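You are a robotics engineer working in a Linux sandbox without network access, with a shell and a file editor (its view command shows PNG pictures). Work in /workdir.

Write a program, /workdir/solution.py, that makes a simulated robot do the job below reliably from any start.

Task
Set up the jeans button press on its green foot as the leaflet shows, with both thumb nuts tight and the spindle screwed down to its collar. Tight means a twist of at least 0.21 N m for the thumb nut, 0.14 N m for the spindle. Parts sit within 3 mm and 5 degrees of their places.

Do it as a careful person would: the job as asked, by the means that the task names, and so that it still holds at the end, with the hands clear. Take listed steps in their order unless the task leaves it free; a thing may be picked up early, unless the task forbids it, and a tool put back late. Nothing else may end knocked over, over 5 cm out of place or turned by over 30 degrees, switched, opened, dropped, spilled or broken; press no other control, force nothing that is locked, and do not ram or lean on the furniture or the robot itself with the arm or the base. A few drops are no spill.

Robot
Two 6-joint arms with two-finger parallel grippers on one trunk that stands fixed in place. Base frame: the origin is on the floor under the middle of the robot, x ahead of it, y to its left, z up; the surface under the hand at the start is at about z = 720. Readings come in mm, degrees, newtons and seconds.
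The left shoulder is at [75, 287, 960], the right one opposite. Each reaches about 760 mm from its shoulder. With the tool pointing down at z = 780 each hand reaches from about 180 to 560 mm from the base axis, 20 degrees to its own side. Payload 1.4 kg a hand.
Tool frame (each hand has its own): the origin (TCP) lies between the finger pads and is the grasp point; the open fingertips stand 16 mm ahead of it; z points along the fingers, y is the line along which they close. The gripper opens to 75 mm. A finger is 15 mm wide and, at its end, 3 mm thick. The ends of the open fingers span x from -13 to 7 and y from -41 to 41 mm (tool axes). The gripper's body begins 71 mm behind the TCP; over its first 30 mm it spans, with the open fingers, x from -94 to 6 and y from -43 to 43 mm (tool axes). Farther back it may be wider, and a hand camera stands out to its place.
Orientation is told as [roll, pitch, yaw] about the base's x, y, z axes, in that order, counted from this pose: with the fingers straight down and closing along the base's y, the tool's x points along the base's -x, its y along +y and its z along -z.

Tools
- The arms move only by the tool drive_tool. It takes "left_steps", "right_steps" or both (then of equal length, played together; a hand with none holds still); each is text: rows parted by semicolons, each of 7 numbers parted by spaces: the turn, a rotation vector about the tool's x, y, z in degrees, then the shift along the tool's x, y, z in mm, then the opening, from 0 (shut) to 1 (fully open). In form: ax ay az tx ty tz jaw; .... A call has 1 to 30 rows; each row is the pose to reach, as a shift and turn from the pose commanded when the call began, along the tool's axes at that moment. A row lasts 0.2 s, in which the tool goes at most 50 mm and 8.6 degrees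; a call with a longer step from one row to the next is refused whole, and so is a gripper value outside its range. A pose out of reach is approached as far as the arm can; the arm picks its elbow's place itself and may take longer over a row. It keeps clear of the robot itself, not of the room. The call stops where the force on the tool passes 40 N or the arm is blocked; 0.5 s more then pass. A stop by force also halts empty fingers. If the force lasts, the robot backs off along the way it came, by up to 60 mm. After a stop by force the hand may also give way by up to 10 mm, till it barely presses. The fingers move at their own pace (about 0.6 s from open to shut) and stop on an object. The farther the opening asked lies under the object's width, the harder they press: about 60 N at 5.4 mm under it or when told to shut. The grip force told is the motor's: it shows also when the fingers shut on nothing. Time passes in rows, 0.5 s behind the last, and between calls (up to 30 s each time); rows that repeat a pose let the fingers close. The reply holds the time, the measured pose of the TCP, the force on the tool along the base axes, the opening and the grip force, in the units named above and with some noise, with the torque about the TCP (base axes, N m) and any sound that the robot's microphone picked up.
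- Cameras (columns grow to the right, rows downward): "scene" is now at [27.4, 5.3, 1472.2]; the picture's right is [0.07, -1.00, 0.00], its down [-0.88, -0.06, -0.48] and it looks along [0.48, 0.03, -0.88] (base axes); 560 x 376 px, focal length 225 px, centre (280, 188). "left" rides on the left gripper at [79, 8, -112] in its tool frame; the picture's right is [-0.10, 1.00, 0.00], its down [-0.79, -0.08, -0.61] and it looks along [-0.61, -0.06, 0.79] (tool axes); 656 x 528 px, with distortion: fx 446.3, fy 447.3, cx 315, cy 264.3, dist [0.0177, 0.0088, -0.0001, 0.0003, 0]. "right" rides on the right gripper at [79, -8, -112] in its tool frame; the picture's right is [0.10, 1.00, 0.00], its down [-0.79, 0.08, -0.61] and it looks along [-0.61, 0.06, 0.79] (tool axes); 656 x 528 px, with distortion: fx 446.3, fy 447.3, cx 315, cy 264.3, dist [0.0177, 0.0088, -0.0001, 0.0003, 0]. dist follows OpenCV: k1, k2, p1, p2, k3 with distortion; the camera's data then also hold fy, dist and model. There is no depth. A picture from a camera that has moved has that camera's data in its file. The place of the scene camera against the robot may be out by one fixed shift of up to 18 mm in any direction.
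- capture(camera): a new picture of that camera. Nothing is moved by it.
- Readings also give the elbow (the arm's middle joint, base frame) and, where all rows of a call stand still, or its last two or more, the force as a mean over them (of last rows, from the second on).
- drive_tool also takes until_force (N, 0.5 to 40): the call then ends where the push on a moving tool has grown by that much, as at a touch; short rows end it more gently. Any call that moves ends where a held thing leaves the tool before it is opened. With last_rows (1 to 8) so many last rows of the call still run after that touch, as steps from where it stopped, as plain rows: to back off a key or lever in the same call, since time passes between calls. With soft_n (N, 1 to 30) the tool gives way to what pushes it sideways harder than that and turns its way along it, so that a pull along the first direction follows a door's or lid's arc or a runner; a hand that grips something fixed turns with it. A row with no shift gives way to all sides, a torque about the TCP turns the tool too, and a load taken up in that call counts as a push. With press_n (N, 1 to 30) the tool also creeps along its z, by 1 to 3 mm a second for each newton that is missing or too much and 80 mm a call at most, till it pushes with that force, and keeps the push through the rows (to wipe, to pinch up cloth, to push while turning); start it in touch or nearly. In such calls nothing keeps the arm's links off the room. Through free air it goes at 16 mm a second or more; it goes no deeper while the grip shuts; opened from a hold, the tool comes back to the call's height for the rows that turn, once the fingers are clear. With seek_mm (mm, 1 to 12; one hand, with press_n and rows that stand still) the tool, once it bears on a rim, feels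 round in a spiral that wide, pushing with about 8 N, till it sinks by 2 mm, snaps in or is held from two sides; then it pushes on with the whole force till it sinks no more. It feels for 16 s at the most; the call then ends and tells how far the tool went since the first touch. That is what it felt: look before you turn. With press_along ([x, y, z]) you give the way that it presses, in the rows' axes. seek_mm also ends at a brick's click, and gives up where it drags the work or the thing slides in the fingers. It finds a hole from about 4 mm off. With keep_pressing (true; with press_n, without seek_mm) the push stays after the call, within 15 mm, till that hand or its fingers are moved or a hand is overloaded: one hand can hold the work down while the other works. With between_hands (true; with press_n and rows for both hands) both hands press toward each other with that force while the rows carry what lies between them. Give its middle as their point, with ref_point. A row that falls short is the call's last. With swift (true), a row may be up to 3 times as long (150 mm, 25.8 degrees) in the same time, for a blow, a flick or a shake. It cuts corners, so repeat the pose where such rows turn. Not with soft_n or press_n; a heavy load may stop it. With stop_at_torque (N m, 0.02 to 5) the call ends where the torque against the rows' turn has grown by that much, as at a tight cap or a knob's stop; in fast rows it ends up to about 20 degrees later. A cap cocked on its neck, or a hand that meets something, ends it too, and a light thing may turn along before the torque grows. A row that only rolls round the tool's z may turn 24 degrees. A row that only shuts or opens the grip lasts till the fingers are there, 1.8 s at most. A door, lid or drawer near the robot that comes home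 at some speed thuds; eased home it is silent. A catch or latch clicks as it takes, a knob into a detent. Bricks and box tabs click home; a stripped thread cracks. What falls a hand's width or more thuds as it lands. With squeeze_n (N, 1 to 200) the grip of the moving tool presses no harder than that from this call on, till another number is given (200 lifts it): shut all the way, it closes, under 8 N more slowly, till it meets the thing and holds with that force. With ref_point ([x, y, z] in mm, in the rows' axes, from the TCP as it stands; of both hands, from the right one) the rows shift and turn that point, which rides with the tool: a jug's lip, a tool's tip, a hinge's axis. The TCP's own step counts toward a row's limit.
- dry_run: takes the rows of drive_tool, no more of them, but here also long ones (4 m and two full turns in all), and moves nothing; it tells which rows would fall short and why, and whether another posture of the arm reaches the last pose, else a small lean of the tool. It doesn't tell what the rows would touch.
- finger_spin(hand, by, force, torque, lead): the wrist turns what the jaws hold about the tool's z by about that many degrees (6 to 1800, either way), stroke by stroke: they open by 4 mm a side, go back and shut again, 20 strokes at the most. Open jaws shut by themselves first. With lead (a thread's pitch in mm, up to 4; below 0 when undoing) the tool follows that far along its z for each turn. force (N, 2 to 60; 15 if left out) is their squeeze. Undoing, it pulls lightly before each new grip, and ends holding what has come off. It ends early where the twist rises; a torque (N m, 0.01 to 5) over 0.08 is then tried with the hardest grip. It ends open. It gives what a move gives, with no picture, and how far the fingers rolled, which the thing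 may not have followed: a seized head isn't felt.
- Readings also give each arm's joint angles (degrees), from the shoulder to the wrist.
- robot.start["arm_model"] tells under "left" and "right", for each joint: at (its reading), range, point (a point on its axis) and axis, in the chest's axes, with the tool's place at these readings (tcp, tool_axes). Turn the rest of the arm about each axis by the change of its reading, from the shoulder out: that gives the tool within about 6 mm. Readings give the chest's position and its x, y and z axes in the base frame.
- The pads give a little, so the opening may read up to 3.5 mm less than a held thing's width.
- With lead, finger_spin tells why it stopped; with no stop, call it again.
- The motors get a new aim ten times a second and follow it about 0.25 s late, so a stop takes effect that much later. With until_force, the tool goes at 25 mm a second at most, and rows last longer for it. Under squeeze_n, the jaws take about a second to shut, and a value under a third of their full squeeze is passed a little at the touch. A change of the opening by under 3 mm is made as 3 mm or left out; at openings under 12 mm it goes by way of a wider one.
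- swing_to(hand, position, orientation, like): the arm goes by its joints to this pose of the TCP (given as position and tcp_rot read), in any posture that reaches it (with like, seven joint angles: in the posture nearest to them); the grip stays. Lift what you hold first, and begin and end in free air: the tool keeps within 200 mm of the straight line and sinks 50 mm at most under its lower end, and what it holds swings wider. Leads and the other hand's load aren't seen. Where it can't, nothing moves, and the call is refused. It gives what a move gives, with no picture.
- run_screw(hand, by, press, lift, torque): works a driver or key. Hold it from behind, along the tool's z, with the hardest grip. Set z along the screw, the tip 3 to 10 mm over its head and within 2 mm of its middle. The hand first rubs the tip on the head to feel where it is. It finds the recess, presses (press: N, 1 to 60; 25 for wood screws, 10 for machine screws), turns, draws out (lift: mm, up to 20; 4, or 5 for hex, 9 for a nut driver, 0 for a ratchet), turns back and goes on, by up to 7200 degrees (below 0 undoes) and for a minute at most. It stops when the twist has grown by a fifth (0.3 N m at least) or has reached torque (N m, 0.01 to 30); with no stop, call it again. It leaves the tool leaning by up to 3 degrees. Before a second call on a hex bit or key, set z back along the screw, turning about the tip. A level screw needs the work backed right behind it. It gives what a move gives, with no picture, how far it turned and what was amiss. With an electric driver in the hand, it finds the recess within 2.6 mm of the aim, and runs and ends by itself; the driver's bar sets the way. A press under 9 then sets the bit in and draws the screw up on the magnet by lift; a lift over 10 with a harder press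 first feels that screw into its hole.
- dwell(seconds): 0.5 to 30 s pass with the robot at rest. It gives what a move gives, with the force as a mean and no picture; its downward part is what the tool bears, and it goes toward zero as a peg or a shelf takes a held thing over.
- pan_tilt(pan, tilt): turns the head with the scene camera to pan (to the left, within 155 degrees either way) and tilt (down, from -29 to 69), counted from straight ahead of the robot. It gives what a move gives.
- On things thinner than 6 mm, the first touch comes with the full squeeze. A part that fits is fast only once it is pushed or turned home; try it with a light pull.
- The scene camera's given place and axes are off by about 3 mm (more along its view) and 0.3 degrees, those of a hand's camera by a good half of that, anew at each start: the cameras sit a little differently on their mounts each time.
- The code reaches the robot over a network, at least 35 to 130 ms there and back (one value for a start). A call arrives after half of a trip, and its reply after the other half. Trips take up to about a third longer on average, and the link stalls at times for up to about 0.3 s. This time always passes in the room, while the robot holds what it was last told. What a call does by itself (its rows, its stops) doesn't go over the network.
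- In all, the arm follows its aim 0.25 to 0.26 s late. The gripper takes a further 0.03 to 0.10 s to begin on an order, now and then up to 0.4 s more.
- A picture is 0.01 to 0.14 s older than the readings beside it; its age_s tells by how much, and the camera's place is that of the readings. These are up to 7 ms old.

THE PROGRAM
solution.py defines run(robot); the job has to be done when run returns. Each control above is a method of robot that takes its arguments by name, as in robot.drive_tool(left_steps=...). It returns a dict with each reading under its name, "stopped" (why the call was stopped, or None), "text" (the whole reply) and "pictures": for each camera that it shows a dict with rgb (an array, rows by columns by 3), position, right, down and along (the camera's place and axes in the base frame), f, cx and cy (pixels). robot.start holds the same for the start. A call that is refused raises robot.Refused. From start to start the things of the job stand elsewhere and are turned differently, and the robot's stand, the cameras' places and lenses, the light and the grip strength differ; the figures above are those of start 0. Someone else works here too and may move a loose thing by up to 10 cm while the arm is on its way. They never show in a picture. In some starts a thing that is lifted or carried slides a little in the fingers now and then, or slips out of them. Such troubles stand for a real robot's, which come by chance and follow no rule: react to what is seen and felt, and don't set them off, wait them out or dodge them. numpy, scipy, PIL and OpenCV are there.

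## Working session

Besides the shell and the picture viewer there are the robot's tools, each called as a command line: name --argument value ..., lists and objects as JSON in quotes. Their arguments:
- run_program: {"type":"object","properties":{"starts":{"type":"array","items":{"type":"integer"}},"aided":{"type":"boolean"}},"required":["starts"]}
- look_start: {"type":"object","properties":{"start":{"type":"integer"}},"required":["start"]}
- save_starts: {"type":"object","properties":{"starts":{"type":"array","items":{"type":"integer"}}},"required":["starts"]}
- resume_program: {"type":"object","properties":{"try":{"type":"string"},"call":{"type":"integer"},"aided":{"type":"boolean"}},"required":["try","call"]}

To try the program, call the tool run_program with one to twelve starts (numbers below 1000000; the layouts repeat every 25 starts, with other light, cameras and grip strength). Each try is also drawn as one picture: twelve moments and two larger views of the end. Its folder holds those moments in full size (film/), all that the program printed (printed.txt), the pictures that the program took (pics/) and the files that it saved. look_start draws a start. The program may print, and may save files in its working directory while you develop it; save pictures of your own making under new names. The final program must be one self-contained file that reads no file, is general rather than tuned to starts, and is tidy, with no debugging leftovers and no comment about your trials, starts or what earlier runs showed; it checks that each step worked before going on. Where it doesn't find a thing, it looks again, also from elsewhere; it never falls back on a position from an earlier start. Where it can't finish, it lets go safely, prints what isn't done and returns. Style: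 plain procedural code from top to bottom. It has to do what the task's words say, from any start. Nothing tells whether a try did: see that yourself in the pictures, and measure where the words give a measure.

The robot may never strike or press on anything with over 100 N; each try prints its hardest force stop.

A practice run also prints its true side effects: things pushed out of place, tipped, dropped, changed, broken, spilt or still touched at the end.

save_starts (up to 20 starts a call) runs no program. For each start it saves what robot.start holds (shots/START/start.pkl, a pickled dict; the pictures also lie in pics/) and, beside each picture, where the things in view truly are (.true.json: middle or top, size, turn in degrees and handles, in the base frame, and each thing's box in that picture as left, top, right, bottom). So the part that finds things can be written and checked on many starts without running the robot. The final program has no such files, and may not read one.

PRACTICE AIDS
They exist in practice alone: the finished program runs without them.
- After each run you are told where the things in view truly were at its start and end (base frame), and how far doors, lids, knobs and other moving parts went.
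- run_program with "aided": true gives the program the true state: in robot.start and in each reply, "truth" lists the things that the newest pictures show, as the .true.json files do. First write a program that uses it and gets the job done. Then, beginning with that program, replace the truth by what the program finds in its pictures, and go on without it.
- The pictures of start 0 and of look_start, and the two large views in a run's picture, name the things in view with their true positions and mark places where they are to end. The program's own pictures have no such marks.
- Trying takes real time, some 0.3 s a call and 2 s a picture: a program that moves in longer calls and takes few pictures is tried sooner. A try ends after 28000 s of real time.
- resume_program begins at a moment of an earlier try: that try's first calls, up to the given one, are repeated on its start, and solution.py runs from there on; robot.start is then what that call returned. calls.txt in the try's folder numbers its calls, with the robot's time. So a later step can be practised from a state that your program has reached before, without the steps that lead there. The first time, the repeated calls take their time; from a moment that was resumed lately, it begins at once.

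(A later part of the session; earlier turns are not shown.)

```bash
cd /workdir; ls -la runs/031_start0 runs/031_start3 | head -30; free -g; for s in 0 1 3; do echo == $s; grep -E "TROUBLE|plan|sunk|blocked|seen|strokes|turned|pulled|STOP|SOUND" runs/031_start$s/printed.txt | cut -c1-150 | head -70; done
```

```text
runs/031_start0:
total 1512
drwxr-xr-x  4 agent agent    4096 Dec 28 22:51 .
drwxr-xr-x 51 agent agent    4096 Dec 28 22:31 ..
-rw-r--r--  1 agent agent   18897 Jan  1  1970 calls.txt
drwxr-xr-x  2 agent agent    4096 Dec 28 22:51 film
-rw-r--r--  1 agent agent 1377714 Jan  1  1970 film.png
drwxr-xr-x  2 agent agent   12288 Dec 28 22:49 pics
-rw-r--r--  1 agent agent   34549 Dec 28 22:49 printed.txt
-rw-r--r--  1 agent agent   78845 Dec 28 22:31 solution.py

runs/031_start3:
total 18848
drwxr-xr-x  4 agent agent     4096 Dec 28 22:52 .
drwxr-xr-x 51 agent agent     4096 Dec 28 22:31 ..
-rw-r--r--  1 agent agent    21306 Jan  1  1970 calls.txt
drwxr-xr-x  2 agent agent     4096 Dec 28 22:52 film
-rw-r--r--  1 agent agent  1329709 Jan  1  1970 film.png
-rw-r--r--  1 agent agent 17786468 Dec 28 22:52 log.pkl
drwxr-xr-x  2 agent agent    12288 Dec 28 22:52 pics
-rw-r--r--  1 agent agent    42363 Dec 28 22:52 printed.txt
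-rw-r--r--  1 agent agent    78845 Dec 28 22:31 solution.py
               total        used        free      shared  buff/cache   available
Mem:               3           0           3           0           0           3
Swap:              0           0           0
== 0
[47 73] plan {'ease': 0.49, 'name': 'die', 'hand': 'left', 'tilt': 20, 'yaw': -46.0, 'seat_yaw': 360.87}
[72 107]   sunk 1.07 [-0.1  0.8] [-1.3, 0.5, 0.6]
[74 109]   blocked at -0.43 behind 5.21 [0.1 0.6] [-1.3, 0.7, 6.1]
[81 115]   seen die 0.98 97 [ 0.2  0.4  0.7 -1.  -0.1  0. ] TRUE [([417.0, 50.0, 742.0], -51.0, 0)]
[83 118] plan {'ease': 0.87, 'name': 'sleeve', 'hand': 'left', 'tilt': 30, 'yaw': 340.0, 'seat_yaw': 320.87}
[108 153]   sunk 89.24 [-1.   0.1] [1.4, 0.3, 0.7]
[120 166]   sunk 59.69 [1.2 0.5] [-0.1, 0.4, 1.8]
[134 180]   blocked at -2.23 behind 6.77 [ 1.9 -0.3] [-1.2, 1.1, 7.5]
[141 186]   seen sleeve 0.62 92 [-0.5 -0.2 -0.3  1.2 -0.5  0. ] TRUE [([417.0, -2.0, 760.0], 5.0, 0)]
[143 190] plan {'ease': 0.87, 'name': 'sleeve', 'hand': 'left', 'tilt': 30, 'yaw': 350.0, 'seat_yaw': 330.87}
[165 217]   sunk 88.78 [-0.1  0.3] [-0.7, -0.5, 2.3]
[172 224]   sunk 60.29 [-0.1  0.2] [3.5, -2.5, 0.6]
[186 238]   blocked at -1.53 behind 7.47 [ 0.1 -0.3] [-0.8, 2.3, 9.1]
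[193 244]   seen sleeve 0.62 92 [-0.6  0.  -0.5  1.  -0.5  0. ] TRUE [([417.0, 101.0, 760.0], -83.0, 0)]
[195 248] plan {'ease': 0.75, 'name': 'plate', 'hand': 'left', 'tilt': 10, 'yaw': 282.0, 'seat_yaw': 270.87}
[221 292]   sunk 50.65 [-0.9 -0.8] [0.1, -0.4, -3.1]
[232 304]   blocked at 32.58 behind 5.51 [ 1.6 -1.4] [0.9, -1.4, 2.3]
[236 310]   blocked at 33.18 behind 6.49 [ 1.4 -0.6] [1.9, -2.6, -0.4]
[239 314]   blocked at 32.88 behind 5.25 [-0.6  0. ] [-4.4, 2.3, -1.5]
[244 321]   blocked at 32.92 behind 5.17 [ 1.7 -1.3] [0.7, -0.9, 1.1]
[255 333]   blocked at 32.09 behind 4.94 [-0.3  0.1] [0.6, -1.6, 1.3]
[260 339]   sunk 21.93 [1.4 0.4] [0.4, -1.3, -1.8]
[267 346]   blocked at -1.68 behind 7.32 [1.5 0.5] [-0.2, 0.3, 1.2]
[274 352]   seen plate 0.8 101 [ 0.6  0.4 -0.1 -0.1  0.8 -0.1] TRUE [([416.0, 50.0, 779.0], 90.0, 0)]
[276 357] plan {'ease': 0.54, 'name': 'bridge', 'hand': 'left', 'tilt': 10, 'yaw': 288.0, 'seat_yaw': 270.87}
[297 384]   blocked at 30.04 behind 5.19 [1.8 0.2] [1.1, -1.2, 1.5]
[301 390]   blocked at 29.95 behind 8.51 [-0.7  0.1] [4.5, -3.7, 3.6]
[304 394]   blocked at 29.96 behind 8.27 [-0.1 -1.5] [3.3, -2.6, 2.4]
[307 398]   blocked at 30.15 behind 5.37 [1.2 0. ] [4.2, -3.1, 1.8]
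[313 405]   blocked at 29.63 behind 8.16 [-1.1  0.6] [2.8, -1.9, 2.0]
[318 411]   blocked at 29.35 behind 8.09 [ 1.  -0.4] [4.3, -3.6, 4.0]
[322 417]   blocked at 29.62 behind 4.52 [0.7 0.8] [2.1, -2.0, 1.8]
[326 422]   blocked at 29.83 behind 8.46 [-1.2  0.3] [4.2, -3.6, 2.0]
[336 434]   blocked at 29.36 behind 7.53 [ 2.1 -0.9] [4.0, -4.1, 3.0]
[339 438]   blocked at 29.37 behind 8.01 [-0.9  0.8] [3.2, -3.0, 2.7]
[343 443]   blocked at 29.73 behind 8.0 [-0.1 -1. ] [4.4, -2.5, 2.9]
[346 447]   blocked at 29.05 behind 7.28 [-0.1  0.8] [5.4, -5.0, 3.5]
[352 454]   blocked at 29.37 behind 7.51 [-0.7  0.1] [2.8, -2.4, 1.8]
[356 459]   blocked at 29.24 behind 7.59 [1.5 0.7] [2.8, -1.1, 2.2]
[360 465]   blocked at 29.46 behind 7.99 [0.2 2.3] [3.9, -2.8, 1.8]
[365 472]   blocked at 28.85 behind 7.29 [ 0.2 -1.9] [3.8, -2.1, 3.3]
[371 478]   blocked at 29.52 behind 7.93 [0.5 0.4] [2.7, -2.2, 2.2]
[375 484]   blocked at 29.97 behind 5.38 [-2.5  0.4] [3.5, -4.7, 1.2]
[378 488]   blocked at 29.92 behind 5.05 [ 1.5 -1.2] [2.4, -2.7, 2.7]
[382 494]   blocked at 29.87 behind 8.36 [-1.2  2. ] [4.4, -2.7, 2.2]
[391 503]   blocked at 29.19 behind 7.95 [-2.5 -0.5] [4.6, -4.0, 2.7]
[396 510]   blocked at 28.62 behind 7.69 [1.4 0.5] [2.2, -3.2, 3.3]
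[400 516]   blocked at 29.35 behind 8.08 [-3.3  0.8] [1.3, -0.3, 0.8]
[404 521]   blocked at 29.48 behind 4.58 [ 0.7 -1. ] [0.6, 0.0, -0.3]
[412 530]   sunk 18.16 [0.3 1.2] [0.4, 0.6, -2.9]
[418 536]   blocked at -1.25 behind 7.75 [0.5 1.1] [2.9, -1.4, 3.8]
[425 542]   seen bridge 0.65 152 [ 0.6  0.5  0.3 -0.4  0.   0.1] TRUE [([416.0, 50.0, 825.0], 90.0, 0)]
[427 547] plan {'ease': 0.97, 'name': 'nut', 'hand': 'right', 'tilt': 15, 'yaw': 0.0, 'seat_yaw': 141.15}
[450 578]   blocked at 6.6 behind 7.59 [ 0.9 -1.3] [2.6, 1.5, 6.0]
[452 585] turned rise 5.75 xy [-1.3 -0.2] lag [ 0.2  2.1 -0.6  0.8  0.3 -0.7] T 0.07 F 1.7 gap 26.7 26.7
[453 586] pulled rise 7.34 xy [-1.  -0.2] lag [ 0.2 -1.2 -1.9  1.7  0.4 -0.3] T 0.04 F -6.5 gap 26.7 26.6
[458 591] strokes right 15 141.15 -58.85
[462 602]   seen nut 0.84 99 [-1.1 -1.   6.9 -0.2  0.1  0. ] TRUE [([417.0, -2.0, 845.0], -76.0, 0)]
[489 675]   seen nut 0.81 96 [-0.8 -1.2  4.3  0.1  0.  -0. ] TRUE [([417.0, -2.0, 842.0], -157.0, 0)]
[503 710]   seen nut 0.76 90 [-0.8 -1.   3.   0.1  0.  -0. ] TRUE [([417.0, -2.0, 841.0], 165.0, 0)]
[517 745]   seen nut 0.81 95 [-0.9 -1.   1.6  0.   0.  -0. ] TRUE [([417.0, -2.0, 839.0], 126.0, 0)]
[541 783]   seen nut 0.85 100 [1.2 0.4 0.9 0.1 0.1 0. ] TRUE [([417.0, -2.0, 838.0], 111.0, 0)]
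[543 789] plan {'ease': 0.85, 'name': 'nut', 'hand': 'left', 'tilt': 30, 'yaw': 290.0, 'seat_yaw': 70.71}
[560 815]   STOP stopped in row 4 (left hand): the held thing left the tool; the commanded pose is now the measured one left joints allow a turn about
[560 815] TROUBLE nut the left hand was stopped: stopped in row 4 (left hand): the held thing left the tool; the commanded pose is now the measured on
[567 825] plan {'ease': 0.76, 'name': 'nut', 'hand': 'left', 'tilt': 40, 'yaw': 300.0, 'seat_yaw': 60.71}
[583 849]   STOP stopped in row 3 (left hand): the held thing left the tool; the commanded pose is now the measured one left joints allow a turn about
[583 849] TROUBLE nut the left hand was stopped: stopped in row 3 (left hand): the held thing left the tool; the commanded pose is now the measured on
[590 859] plan {'ease': 0.81, 'name': 'nut', 'hand': 'left', 'tilt': 35, 'yaw': 300.0, 'seat_yaw': 70.71}
[614 895]   blocked at 5.6 behind 5.94 [-0.1 -0. ] [1.1, -1.2, 5.4]
== 1
[47 71] plan {'ease': 0.43, 'name': 'die', 'hand': 'left', 'tilt': 45, 'yaw': -38.0, 'seat_yaw': 361.98}
[73 108]   sunk 3.62 [0.1 0.1] [-0.6, 0.3, 0.9]
[76 111]   blocked at -0.73 behind 8.27 [0.9 0. ] [-6.3, 0.8, 10.2]
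[83 116]   seen die 0.9 90 [-0.2 -0.4  0.1 -1.6  0.1 -0. ] TRUE [([467.0, 100.0, 742.0], -90.0, 0)]
[85 121] plan {'ease': 0.87, 'name': 'sleeve', 'hand': 'right', 'tilt': 30, 'yaw': 50.0, 'seat_yaw': 401.98}
[111 157]   sunk 90.14 [1.  0.1] [-0.2, -0.2, 2.1]
[118 164]   sunk 59.26 [0.7 0.2] [0.8, 0.3, 1.9]
[132 178]   blocked at -0.85 behind 8.15 [0.2 0.1] [-1.6, -0.3, 5.6]
[139 184]   seen sleeve 0.51 76 [ 0.2 -0.3 -0.4  1.1  0.9 -0. ] TRUE [([467.0, 48.0, 760.0], -13.0, 0)]
[141 188] plan {'ease': 0.85, 'name': 'sleeve', 'hand': 'left', 'tilt': 30, 'yaw': 20.0, 'seat_yaw': 341.98}
[165 222]   sunk 87.36 [-0.8 -0.5] [0.1, 0.5, 1.7]
[172 229]   sunk 59.86 [0.5 0.1] [0.2, 0.0, 1.5]
[186 243]   blocked at -0.42 behind 8.58 [ 0.1 -0.6] [-2.6, 0.8, 8.7]
[193 248]   seen sleeve 0.57 84 [ 0.1  0.  -0.2  1.4 -0.5  0. ] TRUE [([467.0, 152.0, 760.0], 121.0, 0)]
[195 252] plan {'ease': 0.75, 'name': 'plate', 'hand': 'left', 'tilt': 15, 'yaw': 276.0, 'seat_yaw': 271.98}
[219 284]   sunk 52.75 [-0.1 -0.1] [0.1, -0.5, -2.1]
[230 296]   blocked at 34.44 behind 7.19 [0.  1.1] [1.4, -0.7, 2.5]
[235 303]   blocked at 34.51 behind 7.73 [-0.2 -0.7] [0.1, -0.5, 0.1]
[239 308]   blocked at 34.0 behind 7.02 [ 0.3 -0.7] [0.7, -1.2, 0.9]
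[243 313]   blocked at 34.59 behind 7.79 [1.5 0.3] [1.2, -0.5, 1.3]
[250 320]   sunk 27.19 [-1.7 -0. ] [-5.8, 2.8, -2.8]
[258 329]   blocked at -0.52 behind 8.48 [-1.8  0.3] [0.8, -1.5, 2.0]
[265 334]   seen plate 0.82 111 [ 0.6 -0.3  0.1 -0.1  0.4 -0.3] TRUE [([467.0, 100.0, 779.0], -90.0, 0)]
[267 338] plan {'ease': 0.81, 'name': 'bridge', 'hand': 'left', 'tilt': 15, 'yaw': 282.0, 'seat_yaw': 271.98}
[294 373]   blocked at 30.73 behind 5.65 [ 0.  -0.2] [2.4, -0.8, 0.9]
[299 380]   sunk 18.06 [-0.8  1. ] [-2.3, 1.0, -2.6]
[304 385]   blocked at 0.9 behind 5.39 [-0.7  0.7] [1.9, -1.1, 1.3]
[311 390]   seen bridge 0.62 147 [ 0.8 -0.8  0.2 -0.3  0.2  0. ] TRUE [([468.0, 100.0, 825.0], 90.0, 0)]
[313 394] plan {'ease': 0.98, 'name': 'nut', 'hand': 'left', 'tilt': 15, 'yaw': 310.0, 'seat_yaw': 69.08}
[337 428]   blocked at 7.89 behind 8.55 [ 0.3 -0.4] [4.3, -4.4, 7.7]
[339 435] turned rise 7.05 xy [-1.6 -1.9] lag [ 0.3  1.1  0.8 -0.1  1.2 -0.7] T 0.11 F 5.8 gap 26.4 28.7
[340 437] pulled rise 9.19 xy [-2.7 -0.6] lag [ 0.2 -1.5 -1.8  1.1  1.1 -0.5] T 0.04 F -7.6 gap 26.4 29.0
[345 441] strokes left 15 69.08 -130.92
[349 452]   seen nut 0.76 89 [-1.7  0.7  8.3  0.4 -0.2 -0. ] TRUE [([467.0, 48.0, 845.0], 95.0, 0)]
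[376 522]   seen nut 0.77 90 [-1.   0.1  4.8  0.9 -0.6 -0. ] TRUE [([467.0, 48.0, 842.0], 16.0, 0)]
[396 572]   seen nut 0.73 85 [-0.8  0.1  2.6  0.6 -0.5 -0. ] TRUE [([467.0, 48.0, 840.0], 137.0, 0)]
[410 607]   seen nut 0.75 88 [-0.9  0.   1.3  0.8 -0.6 -0. ] TRUE [([467.0, 48.0, 839.0], 96.0, 0)]
[423 623]   seen nut 0.85 100 [ 1.8 -1.4  0.6  0.1  1.1 -0. ] TRUE [([467.0, 48.0, 838.0], -75.0, 0)]
[425 628] plan {'ease': 0.82, 'name': 'nut', 'hand': 'left', 'tilt': 20, 'yaw': 270.0, 'seat_yaw': 81.16}
The nut: it is not where it was seen.
[429 636] TROUBLE nut it is not where it was seen [([467.0, 48.0, 838.0], -75.0, 0), ([561.0, 152.0, 728.0], 73.0, 0)]
[431 640] plan {'ease': 0.82, 'name': 'nut', 'hand': 'left', 'tilt': 20, 'yaw': 270.0, 'seat_yaw': 81.16}
The nut: it is not where it was seen.
[435 647] TROUBLE nut it is not where it was seen [([467.0, 48.0, 838.0], -75.0, 0), ([561.0, 152.0, 728.0], 73.0, 0)]
[437 651] plan {'ease': 0.82, 'name': 'nut', 'hand': 'left', 'tilt': 20, 'yaw': 270.0, 'seat_yaw': 81.16}
The nut: it is not where it was seen.
[441 658] TROUBLE nut it is not where it was seen [([467.0, 48.0, 838.0], -75.0, 0), ([561.0, 152.0, 728.0], 73.0, 0)]
[443 662] plan {'ease': 0.82, 'name': 'nut', 'hand': 'left', 'tilt': 20, 'yaw': 270.0, 'seat_yaw': 81.16}
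The nut: it is not where it was seen.
[447 670] TROUBLE nut it is not where it was seen [([467.0, 48.0, 838.0], -75.0, 0), ([561.0, 152.0, 728.0], 73.0, 0)]
[449 674] plan {'ease': 0.82, 'name': 'nut', 'hand': 'left', 'tilt': 20, 'yaw': 270.0, 'seat_yaw': 81.16}
The nut: it is not where it was seen.
[453 681] TROUBLE nut it is not where it was seen [([467.0, 48.0, 838.0], -75.0, 0), ([561.0, 152.0, 728.0], 73.0, 0)]
== 3
[47 70] plan {'ease': 0.43, 'name': 'die', 'hand': 'right', 'tilt': 30, 'yaw': 12.0, 'seat_yaw': 358.54}
The die: it is not where it was seen.
[51 77] TROUBLE die it is not where it was seen [([541.0, -169.0, 756.0], -78.0, 0), ([550.0, -213.0, 738.0], -78.0, 0)]
[53 81] plan {'ease': 0.43, 'name': 'die', 'hand': 'right', 'tilt': 30, 'yaw': 12.0, 'seat_yaw': 358.54}
The die: it is not where it was seen.
[57 87] TROUBLE die it is not where it was seen [([541.0, -169.0, 756.0], -78.0, 0), ([550.0, -213.0, 738.0], -78.0, 0)]
[59 91] plan {'ease': 0.43, 'name': 'die', 'hand': 'right', 'tilt': 30, 'yaw': 12.0, 'seat_yaw': 358.54}
[85 126]   blocked at 11.32 behind 5.5 [ 0.5 -0.8] [2.5, 2.8, 2.5]
[89 130]   blocked at 10.06 behind 8.06 [-0.5  0.3] [0.1, 0.1, 4.1]
[93 136]   blocked at 11.24 behind 5.67 [-0.1 -0.5] [0.9, 1.5, 0.8]
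[97 142]   blocked at 15.96 behind 6.38 [1.6 2.1] [-1.6, -0.5, 0.4]
[103 148]   blocked at 14.58 behind 5.07 [-0.4  1.7] [5.9, 4.2, 0.0]
[108 155]   blocked at 12.17 behind 5.4 [5.4 1.7] [1.5, 1.1, 2.3]
[112 160]   blocked at 11.88 behind 6.36 [-0.3 -0.2] [3.0, 2.7, 3.2]
[115 164]   blocked at 13.62 behind 6.62 [ 1.9 -0.1] [0.1, 0.9, 0.6]
[125 175]   blocked at 12.61 behind 5.78 [1.4 1.7] [-0.8, 0.4, 1.9]
[129 181]   blocked at 12.82 behind 5.83 [1.3 0.8] [0.1, -0.9, 2.0]
[133 186]   blocked at 16.34 behind 5.83 [3.7 0.3] [0.1, 0.9, 0.1]
[137 192]   blocked at 12.96 behind 6.07 [2.2 3. ] [4.7, 4.8, 1.6]
[143 199]   blocked at 11.26 behind 4.81 [-0.6 -0.6] [-3.9, -2.4, 2.4]
[148 205]   blocked at 12.04 behind 5.79 [3.8 0.1] [-0.4, -0.2, 2.5]
[152 211]   blocked at 11.33 behind 4.78 [-1.7  2. ] [-1.8, -2.5, 1.2]
[156 216]   blocked at 14.59 behind 4.91 [-0.2 -2.8] [-0.9, 0.8, 0.5]
[166 227]   blocked at 12.74 behind 6.61 [4.2 2.7] [0.2, 1.2, 2.0]
[171 233]   blocked at 10.97 behind 4.77 [-1.  -0.3] [-3.6, -2.4, 2.4]
[175 239]   blocked at 12.84 behind 6.49 [ 2.8 -0.1] [0.4, 1.2, 2.4]
[180 245]   blocked at 11.14 behind 5.1 [-0.9  1.2] [1.1, 1.8, 3.8]
[190 257]   blocked at 15.98 behind 4.78 [ 2.4 -0.2] [0.2, 0.6, 1.1]
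[195 263]   blocked at 12.06 behind 6.25 [3.6 1.7] [-2.0, -1.8, 3.9]
[199 269]   blocked at 13.22 behind 6.8 [2.  1.3] [6.0, 6.0, 2.5]
[203 274]   blocked at 15.23 behind 5.69 [ 1.7 -0.5] [-0.7, 0.9, 0.6]
[210 282]   blocked at 12.44 behind 6.13 [4.1 3. ] [-0.4, 1.9, 3.3]
[215 288]   blocked at 9.31 behind 7.31 [-2.4 -0.5] [0.3, -0.5, 1.4]
[220 295]   blocked at 12.12 behind 5.97 [4.1 0.4] [-8.8, -7.3, 1.4]
[224 300]   blocked at 11.92 behind 5.66 [-2.1  3. ] [0.5, -0.8, 2.9]
[234 311]   blocked at 12.37 behind 6.62 [-0.2 -0.8] [-2.7, -1.4, 1.5]
[239 317]   blocked at 12.18 behind 5.68 [2.4 0.2] [1.0, 0.4, 5.2]
[243 323]   blocked at 10.31 behind 8.31 [-2.4  1. ] [0.5, -0.5, 1.8]
[246 327]   blocked at 15.09 behind 4.82 [ 2.5 -0.2] [0.4, 0.3, 0.4]
[256 338]   blocked at 13.25 behind 6.87 [1.6 2.7] [4.2, 3.9, 3.3]
[261 345]   blocked at 12.57 behind 6.76 [-2.  -0.3] [1.8, 0.7, 0.2]
[265 350]   blocked at 12.85 behind 5.98 [3.6 2.4] [1.0, 2.3, 2.9]
[269 356]   blocked at 15.97 behind 5.84 [-2.2  2.2] [-1.3, -1.8, 0.2]
[269 356] TROUBLE die it does not go into its place [([519.0, 52.0, 757.0], -90.0, 1), ([549.0, -212.0, 738.0], -77.0, 0)]
[278 366]   blocked at 12.5 behind 5.68 [0.6 0.8] [0.2, 1.3, 2.6]
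[282 372]   blocked at 12.16 behind 5.4 [-0.   1.4] [1.3, 0.8, 2.3]
[286 378]   blocked at 13.72 behind 7.72 [0.9 0. ] [0.7, 0.4, 0.8]
[291 384]   blocked at 12.07 behind 5.54 [1.1 1.2] [-3.7, -2.3, 5.6]
[301 395]   blocked at 11.3 behind 5.31 [ 0.  -0.1] [-3.9, -2.9, 3.3]
[306 401]   blocked at 12.52 behind 6.65 [2.3 0.1] [-1.6, -0.5, 1.7]
[310 407]   blocked at 7.4 behind 5.4 [-1.2  0.8] [1.6, 0.5, -0.4]
[314 413]   blocked at 16.95 behind 6.39 [2.3 0.7] [1.6, 1.3, 0.5]
[321 420]   blocked at 12.34 behind 6.18 [0.8 1.6] [0.4, 0.0, 2.6]
[326 427]   blocked at 8.66 behind 6.66 [-1.2  0. ] [-1.5, -1.7, 1.3]
[330 432]   blocked at 13.22 behind 6.8 [1.1 1.2] [5.9, 4.4, 1.4]
[335 439]   blocked at 12.82 behind 6.96 [3.8 2.9] [1.5, 2.6, 3.5]
[345 450]   blocked at 13.62 behind 7.77 [-0.6 -0.6] [-0.2, -0.5, 0.4]
[350 456]   blocked at 12.11 behind 5.4 [5.1 2.3] [3.9, 2.0, 3.5]
[354 462]   blocked at 12.82 behind 7.13 [-0.8  2.5] [1.2, 1.4, -0.2]
[359 468]   blocked at 13.17 behind 6.99 [ 1.8 -0.7] [-1.3, -0.3, 0.1]
[366 476]   blocked at 12.76 behind 6.15 [4.4 2.7] [1.9, 1.1, 3.4]
[370 482]   blocked at 11.33 behind 5.89 [-2.5 -0.1] [0.1, -0.6, 0.2]
[375 488]   blocked at 12.47 behind 6.24 [4.4 1. ] [1.9, 1.5, 2.2]
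[379 494]   blocked at 12.79 behind 5.89 [1.2 4.1] [-1.3, -1.3, 2.1]
[390 506]   blocked at 12.72 behind 6.37 [2.2 0.2] [1.6, 1.8, 2.7]
[395 512]   blocked at 12.32 behind 6.26 [3.9 2.4] [-0.1, -0.6, 3.2]
[399 518]   blocked at 13.55 behind 7.53 [-1.1  2.2] [0.0, 0.0, 1.0]
[403 524]   blocked at 15.92 behind 9.21 [ 1.3 -0.4] [-0.7, -0.8, -0.2]
[413 534]   blocked at 12.81 behind 7.05 [1.1 3.1] [0.5, 1.2, 3.7]
[419 542]   sunk 5.26 [-2.4  0.3] [-1.6, 0.1, 1.1]
```

```bash
cd /workdir
sed -n '/^\[543/,/^\[614/p' runs/031_start0/printed.txt | cut -c1-260; grep -A60 "name': 'spindle" runs/031_start3/printed.txt | cut -c1-200 | head -60; grep twist runs/031_start[013]/printed.txt | cut -c1-120 | awk '{printf "%s %s %s %s | ", $4,$6,$7,$11} END {print ""}'
```

```text
[543 789] survey nut 0.93 [ 286. -249.] full b 0.89 [ 420. -137.] plate  0.73 [423. 348.]
[543 789] plan {'ease': 0.85, 'name': 'nut', 'hand': 'left', 'tilt': 30, 'yaw': 290.0, 'seat_yaw': 70.71}
[547 797]   near 0.91 [(np.float64(0.85), 100), (np.float64(0.85), 100)] [ 292.  -252.1  722.9] [ 5.9 -3.4  2.9 -0.  -0.   0. ]
[550 800]   near 0.9 [(np.float64(0.79), 93), (np.float64(0.8), 94)] [ 290.9 -251.5  722.9] [-1.2  0.6 -0.   0.   0.  -0. ]
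[555 808]     down 3 [-0.6 -1.6 -0.7] 0.3
[556 810]   gripped 27.0 27.7 [-1.1 -1.   1.3  0.1 -0.3 -0.2]
[559 812]   in hand nut 0.81 66 [-0.6  0.4 -0.5 -0.8 -0.1 -0. ] y 0.7
[560 815]   STOP stopped in row 4 (left hand): the held thing left the tool; the commanded pose is now the measured one left joints allow a turn about the tool's z of: [110.0, -120.0] | stopped in row 4 (left hand): the held thing left the tool; the commanded 
The nut: the left hand was stopped: stopped in row 4 (left hand): the held thing left the tool; the commanded pose is now the measured one.
[560 815] TROUBLE nut the left hand was stopped: stopped in row 4 (left hand): the held thing left the tool; the commanded pose is now the measured one [([417.0, -2.0, 838.0], 111.0, 0), ([298.0, -255.0, 746.0], 111.0, 0), ([407.0, -650.0, 869.0], -90.0, 0)]
[567 825] survey nut 0.90 [ 355. -252.] full b 0.89 [ 420. -137.] plate  0.73 [424. 345.]
[567 825] plan {'ease': 0.76, 'name': 'nut', 'hand': 'left', 'tilt': 40, 'yaw': 300.0, 'seat_yaw': 60.71}
[571 833]   near 0.91 [(np.float64(0.7), 83), (np.float64(0.71), 84)] [ 357.8 -253.9  720.4] [ 3.1 -1.7  0.4 -0.   0.  -0. ]
[574 837]   near 0.9 [(np.float64(0.66), 78), (np.float64(0.6), 71)] [ 360.  -252.7  718. ] [ 2.2  1.2 -2.3  0.   0.  -0. ]
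[578 843]     down 2 [ 0.9 -0.5  0.5] 0.36
[579 845]   gripped 26.7 26.4 [-1.3  0.7  0.4  0.4 -0.2  0. ]
[582 847]   in hand nut 0.66 54 [ 0.9  0.9 -1.1 -0.6 -0.  -0. ] y 0.7
[583 849]   STOP stopped in row 3 (left hand): the held thing left the tool; the commanded pose is now the measured one left joints allow a turn about the tool's z of: [110.0, -120.0] | stopped in row 3 (left hand): the held thing left the tool; the commanded 
The nut: the left hand was stopped: stopped in row 3 (left hand): the held thing left the tool; the commanded pose is now the measured one.
[583 849] TROUBLE nut the left hand was stopped: stopped in row 3 (left hand): the held thing left the tool; the commanded pose is now the measured one [([417.0, -2.0, 838.0], 111.0, 0), ([365.0, -256.0, 742.0], 20.0, 179), ([407.0, -650.0, 869.0], -90.0, 0)]
[590 859] survey nut 0.92 [ 348. -242.] full b 0.89 [ 420. -137.] plate  0.73 [424. 348.]
[590 859] plan {'ease': 0.81, 'name': 'nut', 'hand': 'left', 'tilt': 35, 'yaw': 300.0, 'seat_yaw': 70.71}
[594 866]   near 0.93 [(np.float64(0.77), 92), (np.float64(0.78), 93)] [ 351.9 -242.8  720.9] [ 4.2 -0.5  0.9 -0.   0.  -0. ]
[597 870]   near 0.9 [(np.float64(0.66), 78), (np.float64(0.66), 78)] [ 351.8 -243.8  718.1] [-0.1 -1.1 -2.8  0.   0.  -0. ]
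[601 877]     down 2 [-0.8  0.1  0.3] 0.18
[602 879]   gripped 26.5 29.7 [-0.4 -1.3  0.1  0.3 -0.   0.2]
[605 881]   in hand nut 0.62 50 [-1.   0.2 -1.  -0.7 -0.1  0. ] y 0.6
[608 889]   in hand nut 0.64 54 [-0.1  0.3 -2.7  1.8  0.7  0. ] y 0.7
[608 889]   press 0.81 21 [ 1.1  1.4  0.9 -0.   0.   0. ]
[609 891]     down 0 [-0.2  0.1 -0.3] 0.19
[611 892]   in hand nut 0.65 55 [-0.  0.  0.  0. -0.  0.] y 0.7
[611 892]   press 0.78 7 [-0.1 -0.2  0.   0.  -0.  -0. ]
[611 892]    lined [ 0.5 -0.2  0.4  0.  -0.  -0.1]
[614 895]   blocked at 5.6 behind 5.94 [-0.1 -0. ] [1.1, -1.2, 5.4]
[922 1404] plan {'ease': 0.58, 'name': 'spindle', 'hand': 'right', 'tilt': 45, 'yaw': -18.0, 'seat_yaw': 96.99}
[926 1410]   near 0.9 [(np.float64(0.92), 297), (np.float64(0.92), 296)] [ 536.5 -224.1  718.2] [-3.6 -5.1 -1.8 -0.  -0.4 -0.7]
[926 1410]   near 0.92 [(np.float64(0.84), 100), (np.float64(0.84), 100)] [ 544.5 -262.9  767.2] [ 0.   0.3 -0.3  0.  -0.   0.1]
[929 1415]   near 0.92 [(np.float64(0.77), 160), (np.float64(0.78), 162)] [ 537.8 -227.5  718. ] [ 4.   1.  -0.5 -0.4 -0.4 -1. ]
[929 1415]   near 0.95 [(np.float64(0.73), 11), (np.float64(0.73), 11)] [ 545.9 -266.3  767.3] [-0.1  0.3  0.  -0.   0.  -0.3]
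The spindle: it is not where it was seen.
[929 1415] TROUBLE spindle it is not where it was seen [([558.0, -251.0, 765.0], -77.0, 0)]
[931 1419] survey full b 0.90 [ 542. -226.] plate  0.75 [576. 239.]
[931 1419] plan {'ease': 0.58, 'name': 'spindle', 'hand': 'right', 'tilt': 45, 'yaw': -18.0, 'seat_yaw': 96.99}
[935 1425]   near 0.9 [(np.float64(0.92), 281), (np.float64(0.92), 281)] [ 536.6 -224.7  718.1] [-2.6 -5.1 -1.9  0.1 -0.4 -0.7]
[935 1425]   near 0.92 [(np.float64(0.82), 80), (np.float64(0.82), 80)] [ 544.3 -263.4  767.3] [-0.2  0.1 -0.1  0.  -0.  -0.1]
[938 1430]   near 0.92 [(np.float64(0.83), 182), (np.float64(0.84), 183)] [ 537.3 -224.7  718.1] [ 0.5  1.3 -0.3 -0.4 -0.3 -0.9]
[938 1430]   near 0.94 [(np.float64(0.8), 146), (np.float64(0.8), 146)] [ 545.3 -263.6  767.3] [ 0.   0.  -0.  -0.1 -0.  -0.1]
[940 1433]     down 0 [-0.3  0.1 -1.3] 0.17
[941 1434]   gripped 42.6 56.0 [ 1.  -0.4  0.8  0.2  0.1  0. ]
[944 1438]   in hand spindle 0.84 178 [-0.5 -2.  -0.5 -0.4 -0.  -0.2] y -0.1
[947 1444]   in hand spindle 0.69 147 [-0.2 -0.3  0.2  0.1 -0.  -0. ] y -0.1
[947 1444]   press 0.0 0 [0. 0. 0. 0. 0. 0.]
[949 1447]   STOP stopped in row 4 (right hand): the force on the tool passed its limit at 40 N (the readings are from after the stop); the commanded pose is now the measured one right joints allow a 
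The spindle: the right hand was stopped: stopped in row 4 (right hand): the force on the tool passed its limit at 40 N (the readings are from after the stop); the commanded pose is now the measured on
[949 1447] TROUBLE spindle the right hand was stopped: stopped in row 4 (right hand): the force on the tool passed its limit at 40 N (the readings are from after the stop); the commanded pose is now t
[954 1452]   in hand spindle 0.73 156 [ 0.5  0.9 -0.1  0.8 -0.3  0. ] y -0.1
[954 1452]   press 0.0 0 [0. 0. 0. 0. 0. 0.]
[956 1455]   STOP stopped in row 3 (right hand): the force on the tool passed its limit at 40 N (the readings are from after the stop); the commanded pose is now the measured one right joints allow a 
The spindle: the right hand was stopped: stopped in row 3 (right hand): the force on the tool passed its limit at 40 N (the readings are from after the stop); the commanded pose is now the measured on
[956 1455] TROUBLE spindle the right hand was stopped: stopped in row 3 (right hand): the force on the tool passed its limit at 40 N (the readings are from after the stop); the commanded pose is now t
[961 1459]   in hand spindle 0.74 157 [ 0.1  0.2 -0.1 -0.   0.   0. ] y -0.1
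[961 1459]   press 0.0 0 [0. 0. 0. 0. 0. 0.]
[963 1462]   STOP stopped in row 3 (right hand): the force on the tool passed its limit at 40 N (the readings are from after the stop); the commanded pose is now the measured one right joints allow a 
The spindle: the right hand was stopped: stopped in row 3 (right hand): the force on the tool passed its limit at 40 N (the readings are from after the stop); the commanded pose is now the measured on
[963 1462] TROUBLE spindle the right hand was stopped: stopped in row 3 (right hand): the force on the tool passed its limit at 40 N (the readings are from after the stop); the commanded pose is now t
[968 1467]   in hand spindle 0.71 149 [ 0.   0.   0.1  0.1 -0.   0. ] y -0.1
[968 1467]   press 0.0 0 [0. 0. 0. 0. 0. 0.]
[970 1470]   STOP stopped in row 4 (right hand): the force on the tool passed its limit at 40 N (the readings are from after the stop); the commanded pose is now the measured one right joints allow a 
The spindle: the right hand was stopped: stopped in row 4 (right hand): the force on the tool passed its limit at 40 N (the readings are from after the stop); the commanded pose is now the measured on
[970 1470] TROUBLE spindle the right hand was stopped: stopped in row 4 (right hand): the force on the tool passed its limit at 40 N (the readings are from after the stop); the commanded pose is now t
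Traceback (most recent call last):
  File "solution.py", line 1626, in g
    try: f(Spy(robot))
         ~^^^^^^^^^^^^
  File "solution.py", line 1578, in run
    fit_part(name, seat)
    ~~~~~~~~^^^^^^^^^^^^
  File "solution.py", line 1571, in fit_part
    raise Trouble('the %s is not in its place' % name)
<run_path>.Trouble: the spindle is not in its place

0.08 32 29.0 6.94 | 0.09 32 28.1 6.25 | 0.08 32 28.7 5.55 | 0.09 32 28.5 4.86 | 0.09 32 28.9 4.33 | 0.07 32 29.4 3.64 | 0.09 32 28.8 2.96 | 0.08 32 28.5 2.27 | 0.13 32 28.7 1.56 | 0.11 32 28.4 1.56 | 0.14 32 28.6 1.56 | 0.07 32 29.4 1.56 | 0.11 32 29.9 1.56 | 0.06 32 28.7 1.56 | 0.08 32 28.7 1.56 | 0.12 32 28.6 0.87 | 0.09 32 28.3 0.87 | 0.13 32 28.4 0.87 | 0.12 32 27.8 0.87 | 0.12 32 28.3 0.87 | 0.33 32 27.9 0.87 | 0.44 32 28.7 0.87 | 0.05 32 29.2 8.28 | 0.09 32 28.2 7.59 | 0.08 32 28.8 6.9 | 0.11 32 28.9 6.2 | 0.05 32 27.2 4.76 | 0.06 32 28.5 4.07 | 0.09 32 29.3 3.37 | 0.13 32 27.5 2.62 | 0.08 32 28.2 1.92 | 0.1 32 28.7 1.34 | 0.09 32 28.5 1.34 | 0.13 32 28.4 1.34 | 0.09 32 29.2 1.34 | 0.11 32 28.9 1.34 | 0.23 32 28.7 1.34 | 0.38 32 28.7 1.34 | 0.11 32 32.5 7.33 | 0.1 32 32.3 6.85 | 0.04 32 27.2 6.36 | 0.1 32 32.8 5.88 | 0.07 32 32.2 5.55 | 0.11 32 32.0 5.06 | 0.09 32 32.3 4.58 | 0.09 32 32.7 4.09 | 0.05 32 32.5 3.8 | 0.12 32 32.7 3.31 | 0.06 32 33.3 2.56 | 0.0 32 32.6 2.08 | 0.03 32 32.1 1.61 | 0.12 32 32.6 1.12 | 0.12 32 32.4 1.12 | 0.15 32 32.6 1.12 | 0.1 32 32.6 1.12 | 0.1 32 32.6 1.12 | 0.09 32 32.2 0.64 | 0.11 32 32.5 0.64 | 0.05 32 32.9 0.64 | 0.51 32 34.4 0.64 | 0.09 32 31.9 7.52 | 0.12 32 32.7 6.96 | 0.08 32 32.9 6.41 | 0.12 32 31.8 5.85 | 0.08 32 32.3 5.01 | 0.11 32 32.2 4.45 | 0.07 32 32.9 3.9 | 0.1 32 32.7 3.34 | 0.07 32 32.1 2.74 | 0.08 32 32.3 2.18 | 0.12 32 32.0 1.74 | 0.09 32 32.6 1.19 | 0.09 32 32.7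 1.19 | 0.1 32 33.0 1.19 | 0.13 32 33.2 1.19 | 0.1 32 33.4 1.19 | 0.09 32 32.8 1.19 | 0.11 32 32.0 0.45 | 0.14 32 32.5 0.45 | 0.05 32 32.0 0.45 | 0.17 32 31.6 0.45 | 0.32 32 33.0 0.45 | 0.49 32 31.7 0.45 | 
```

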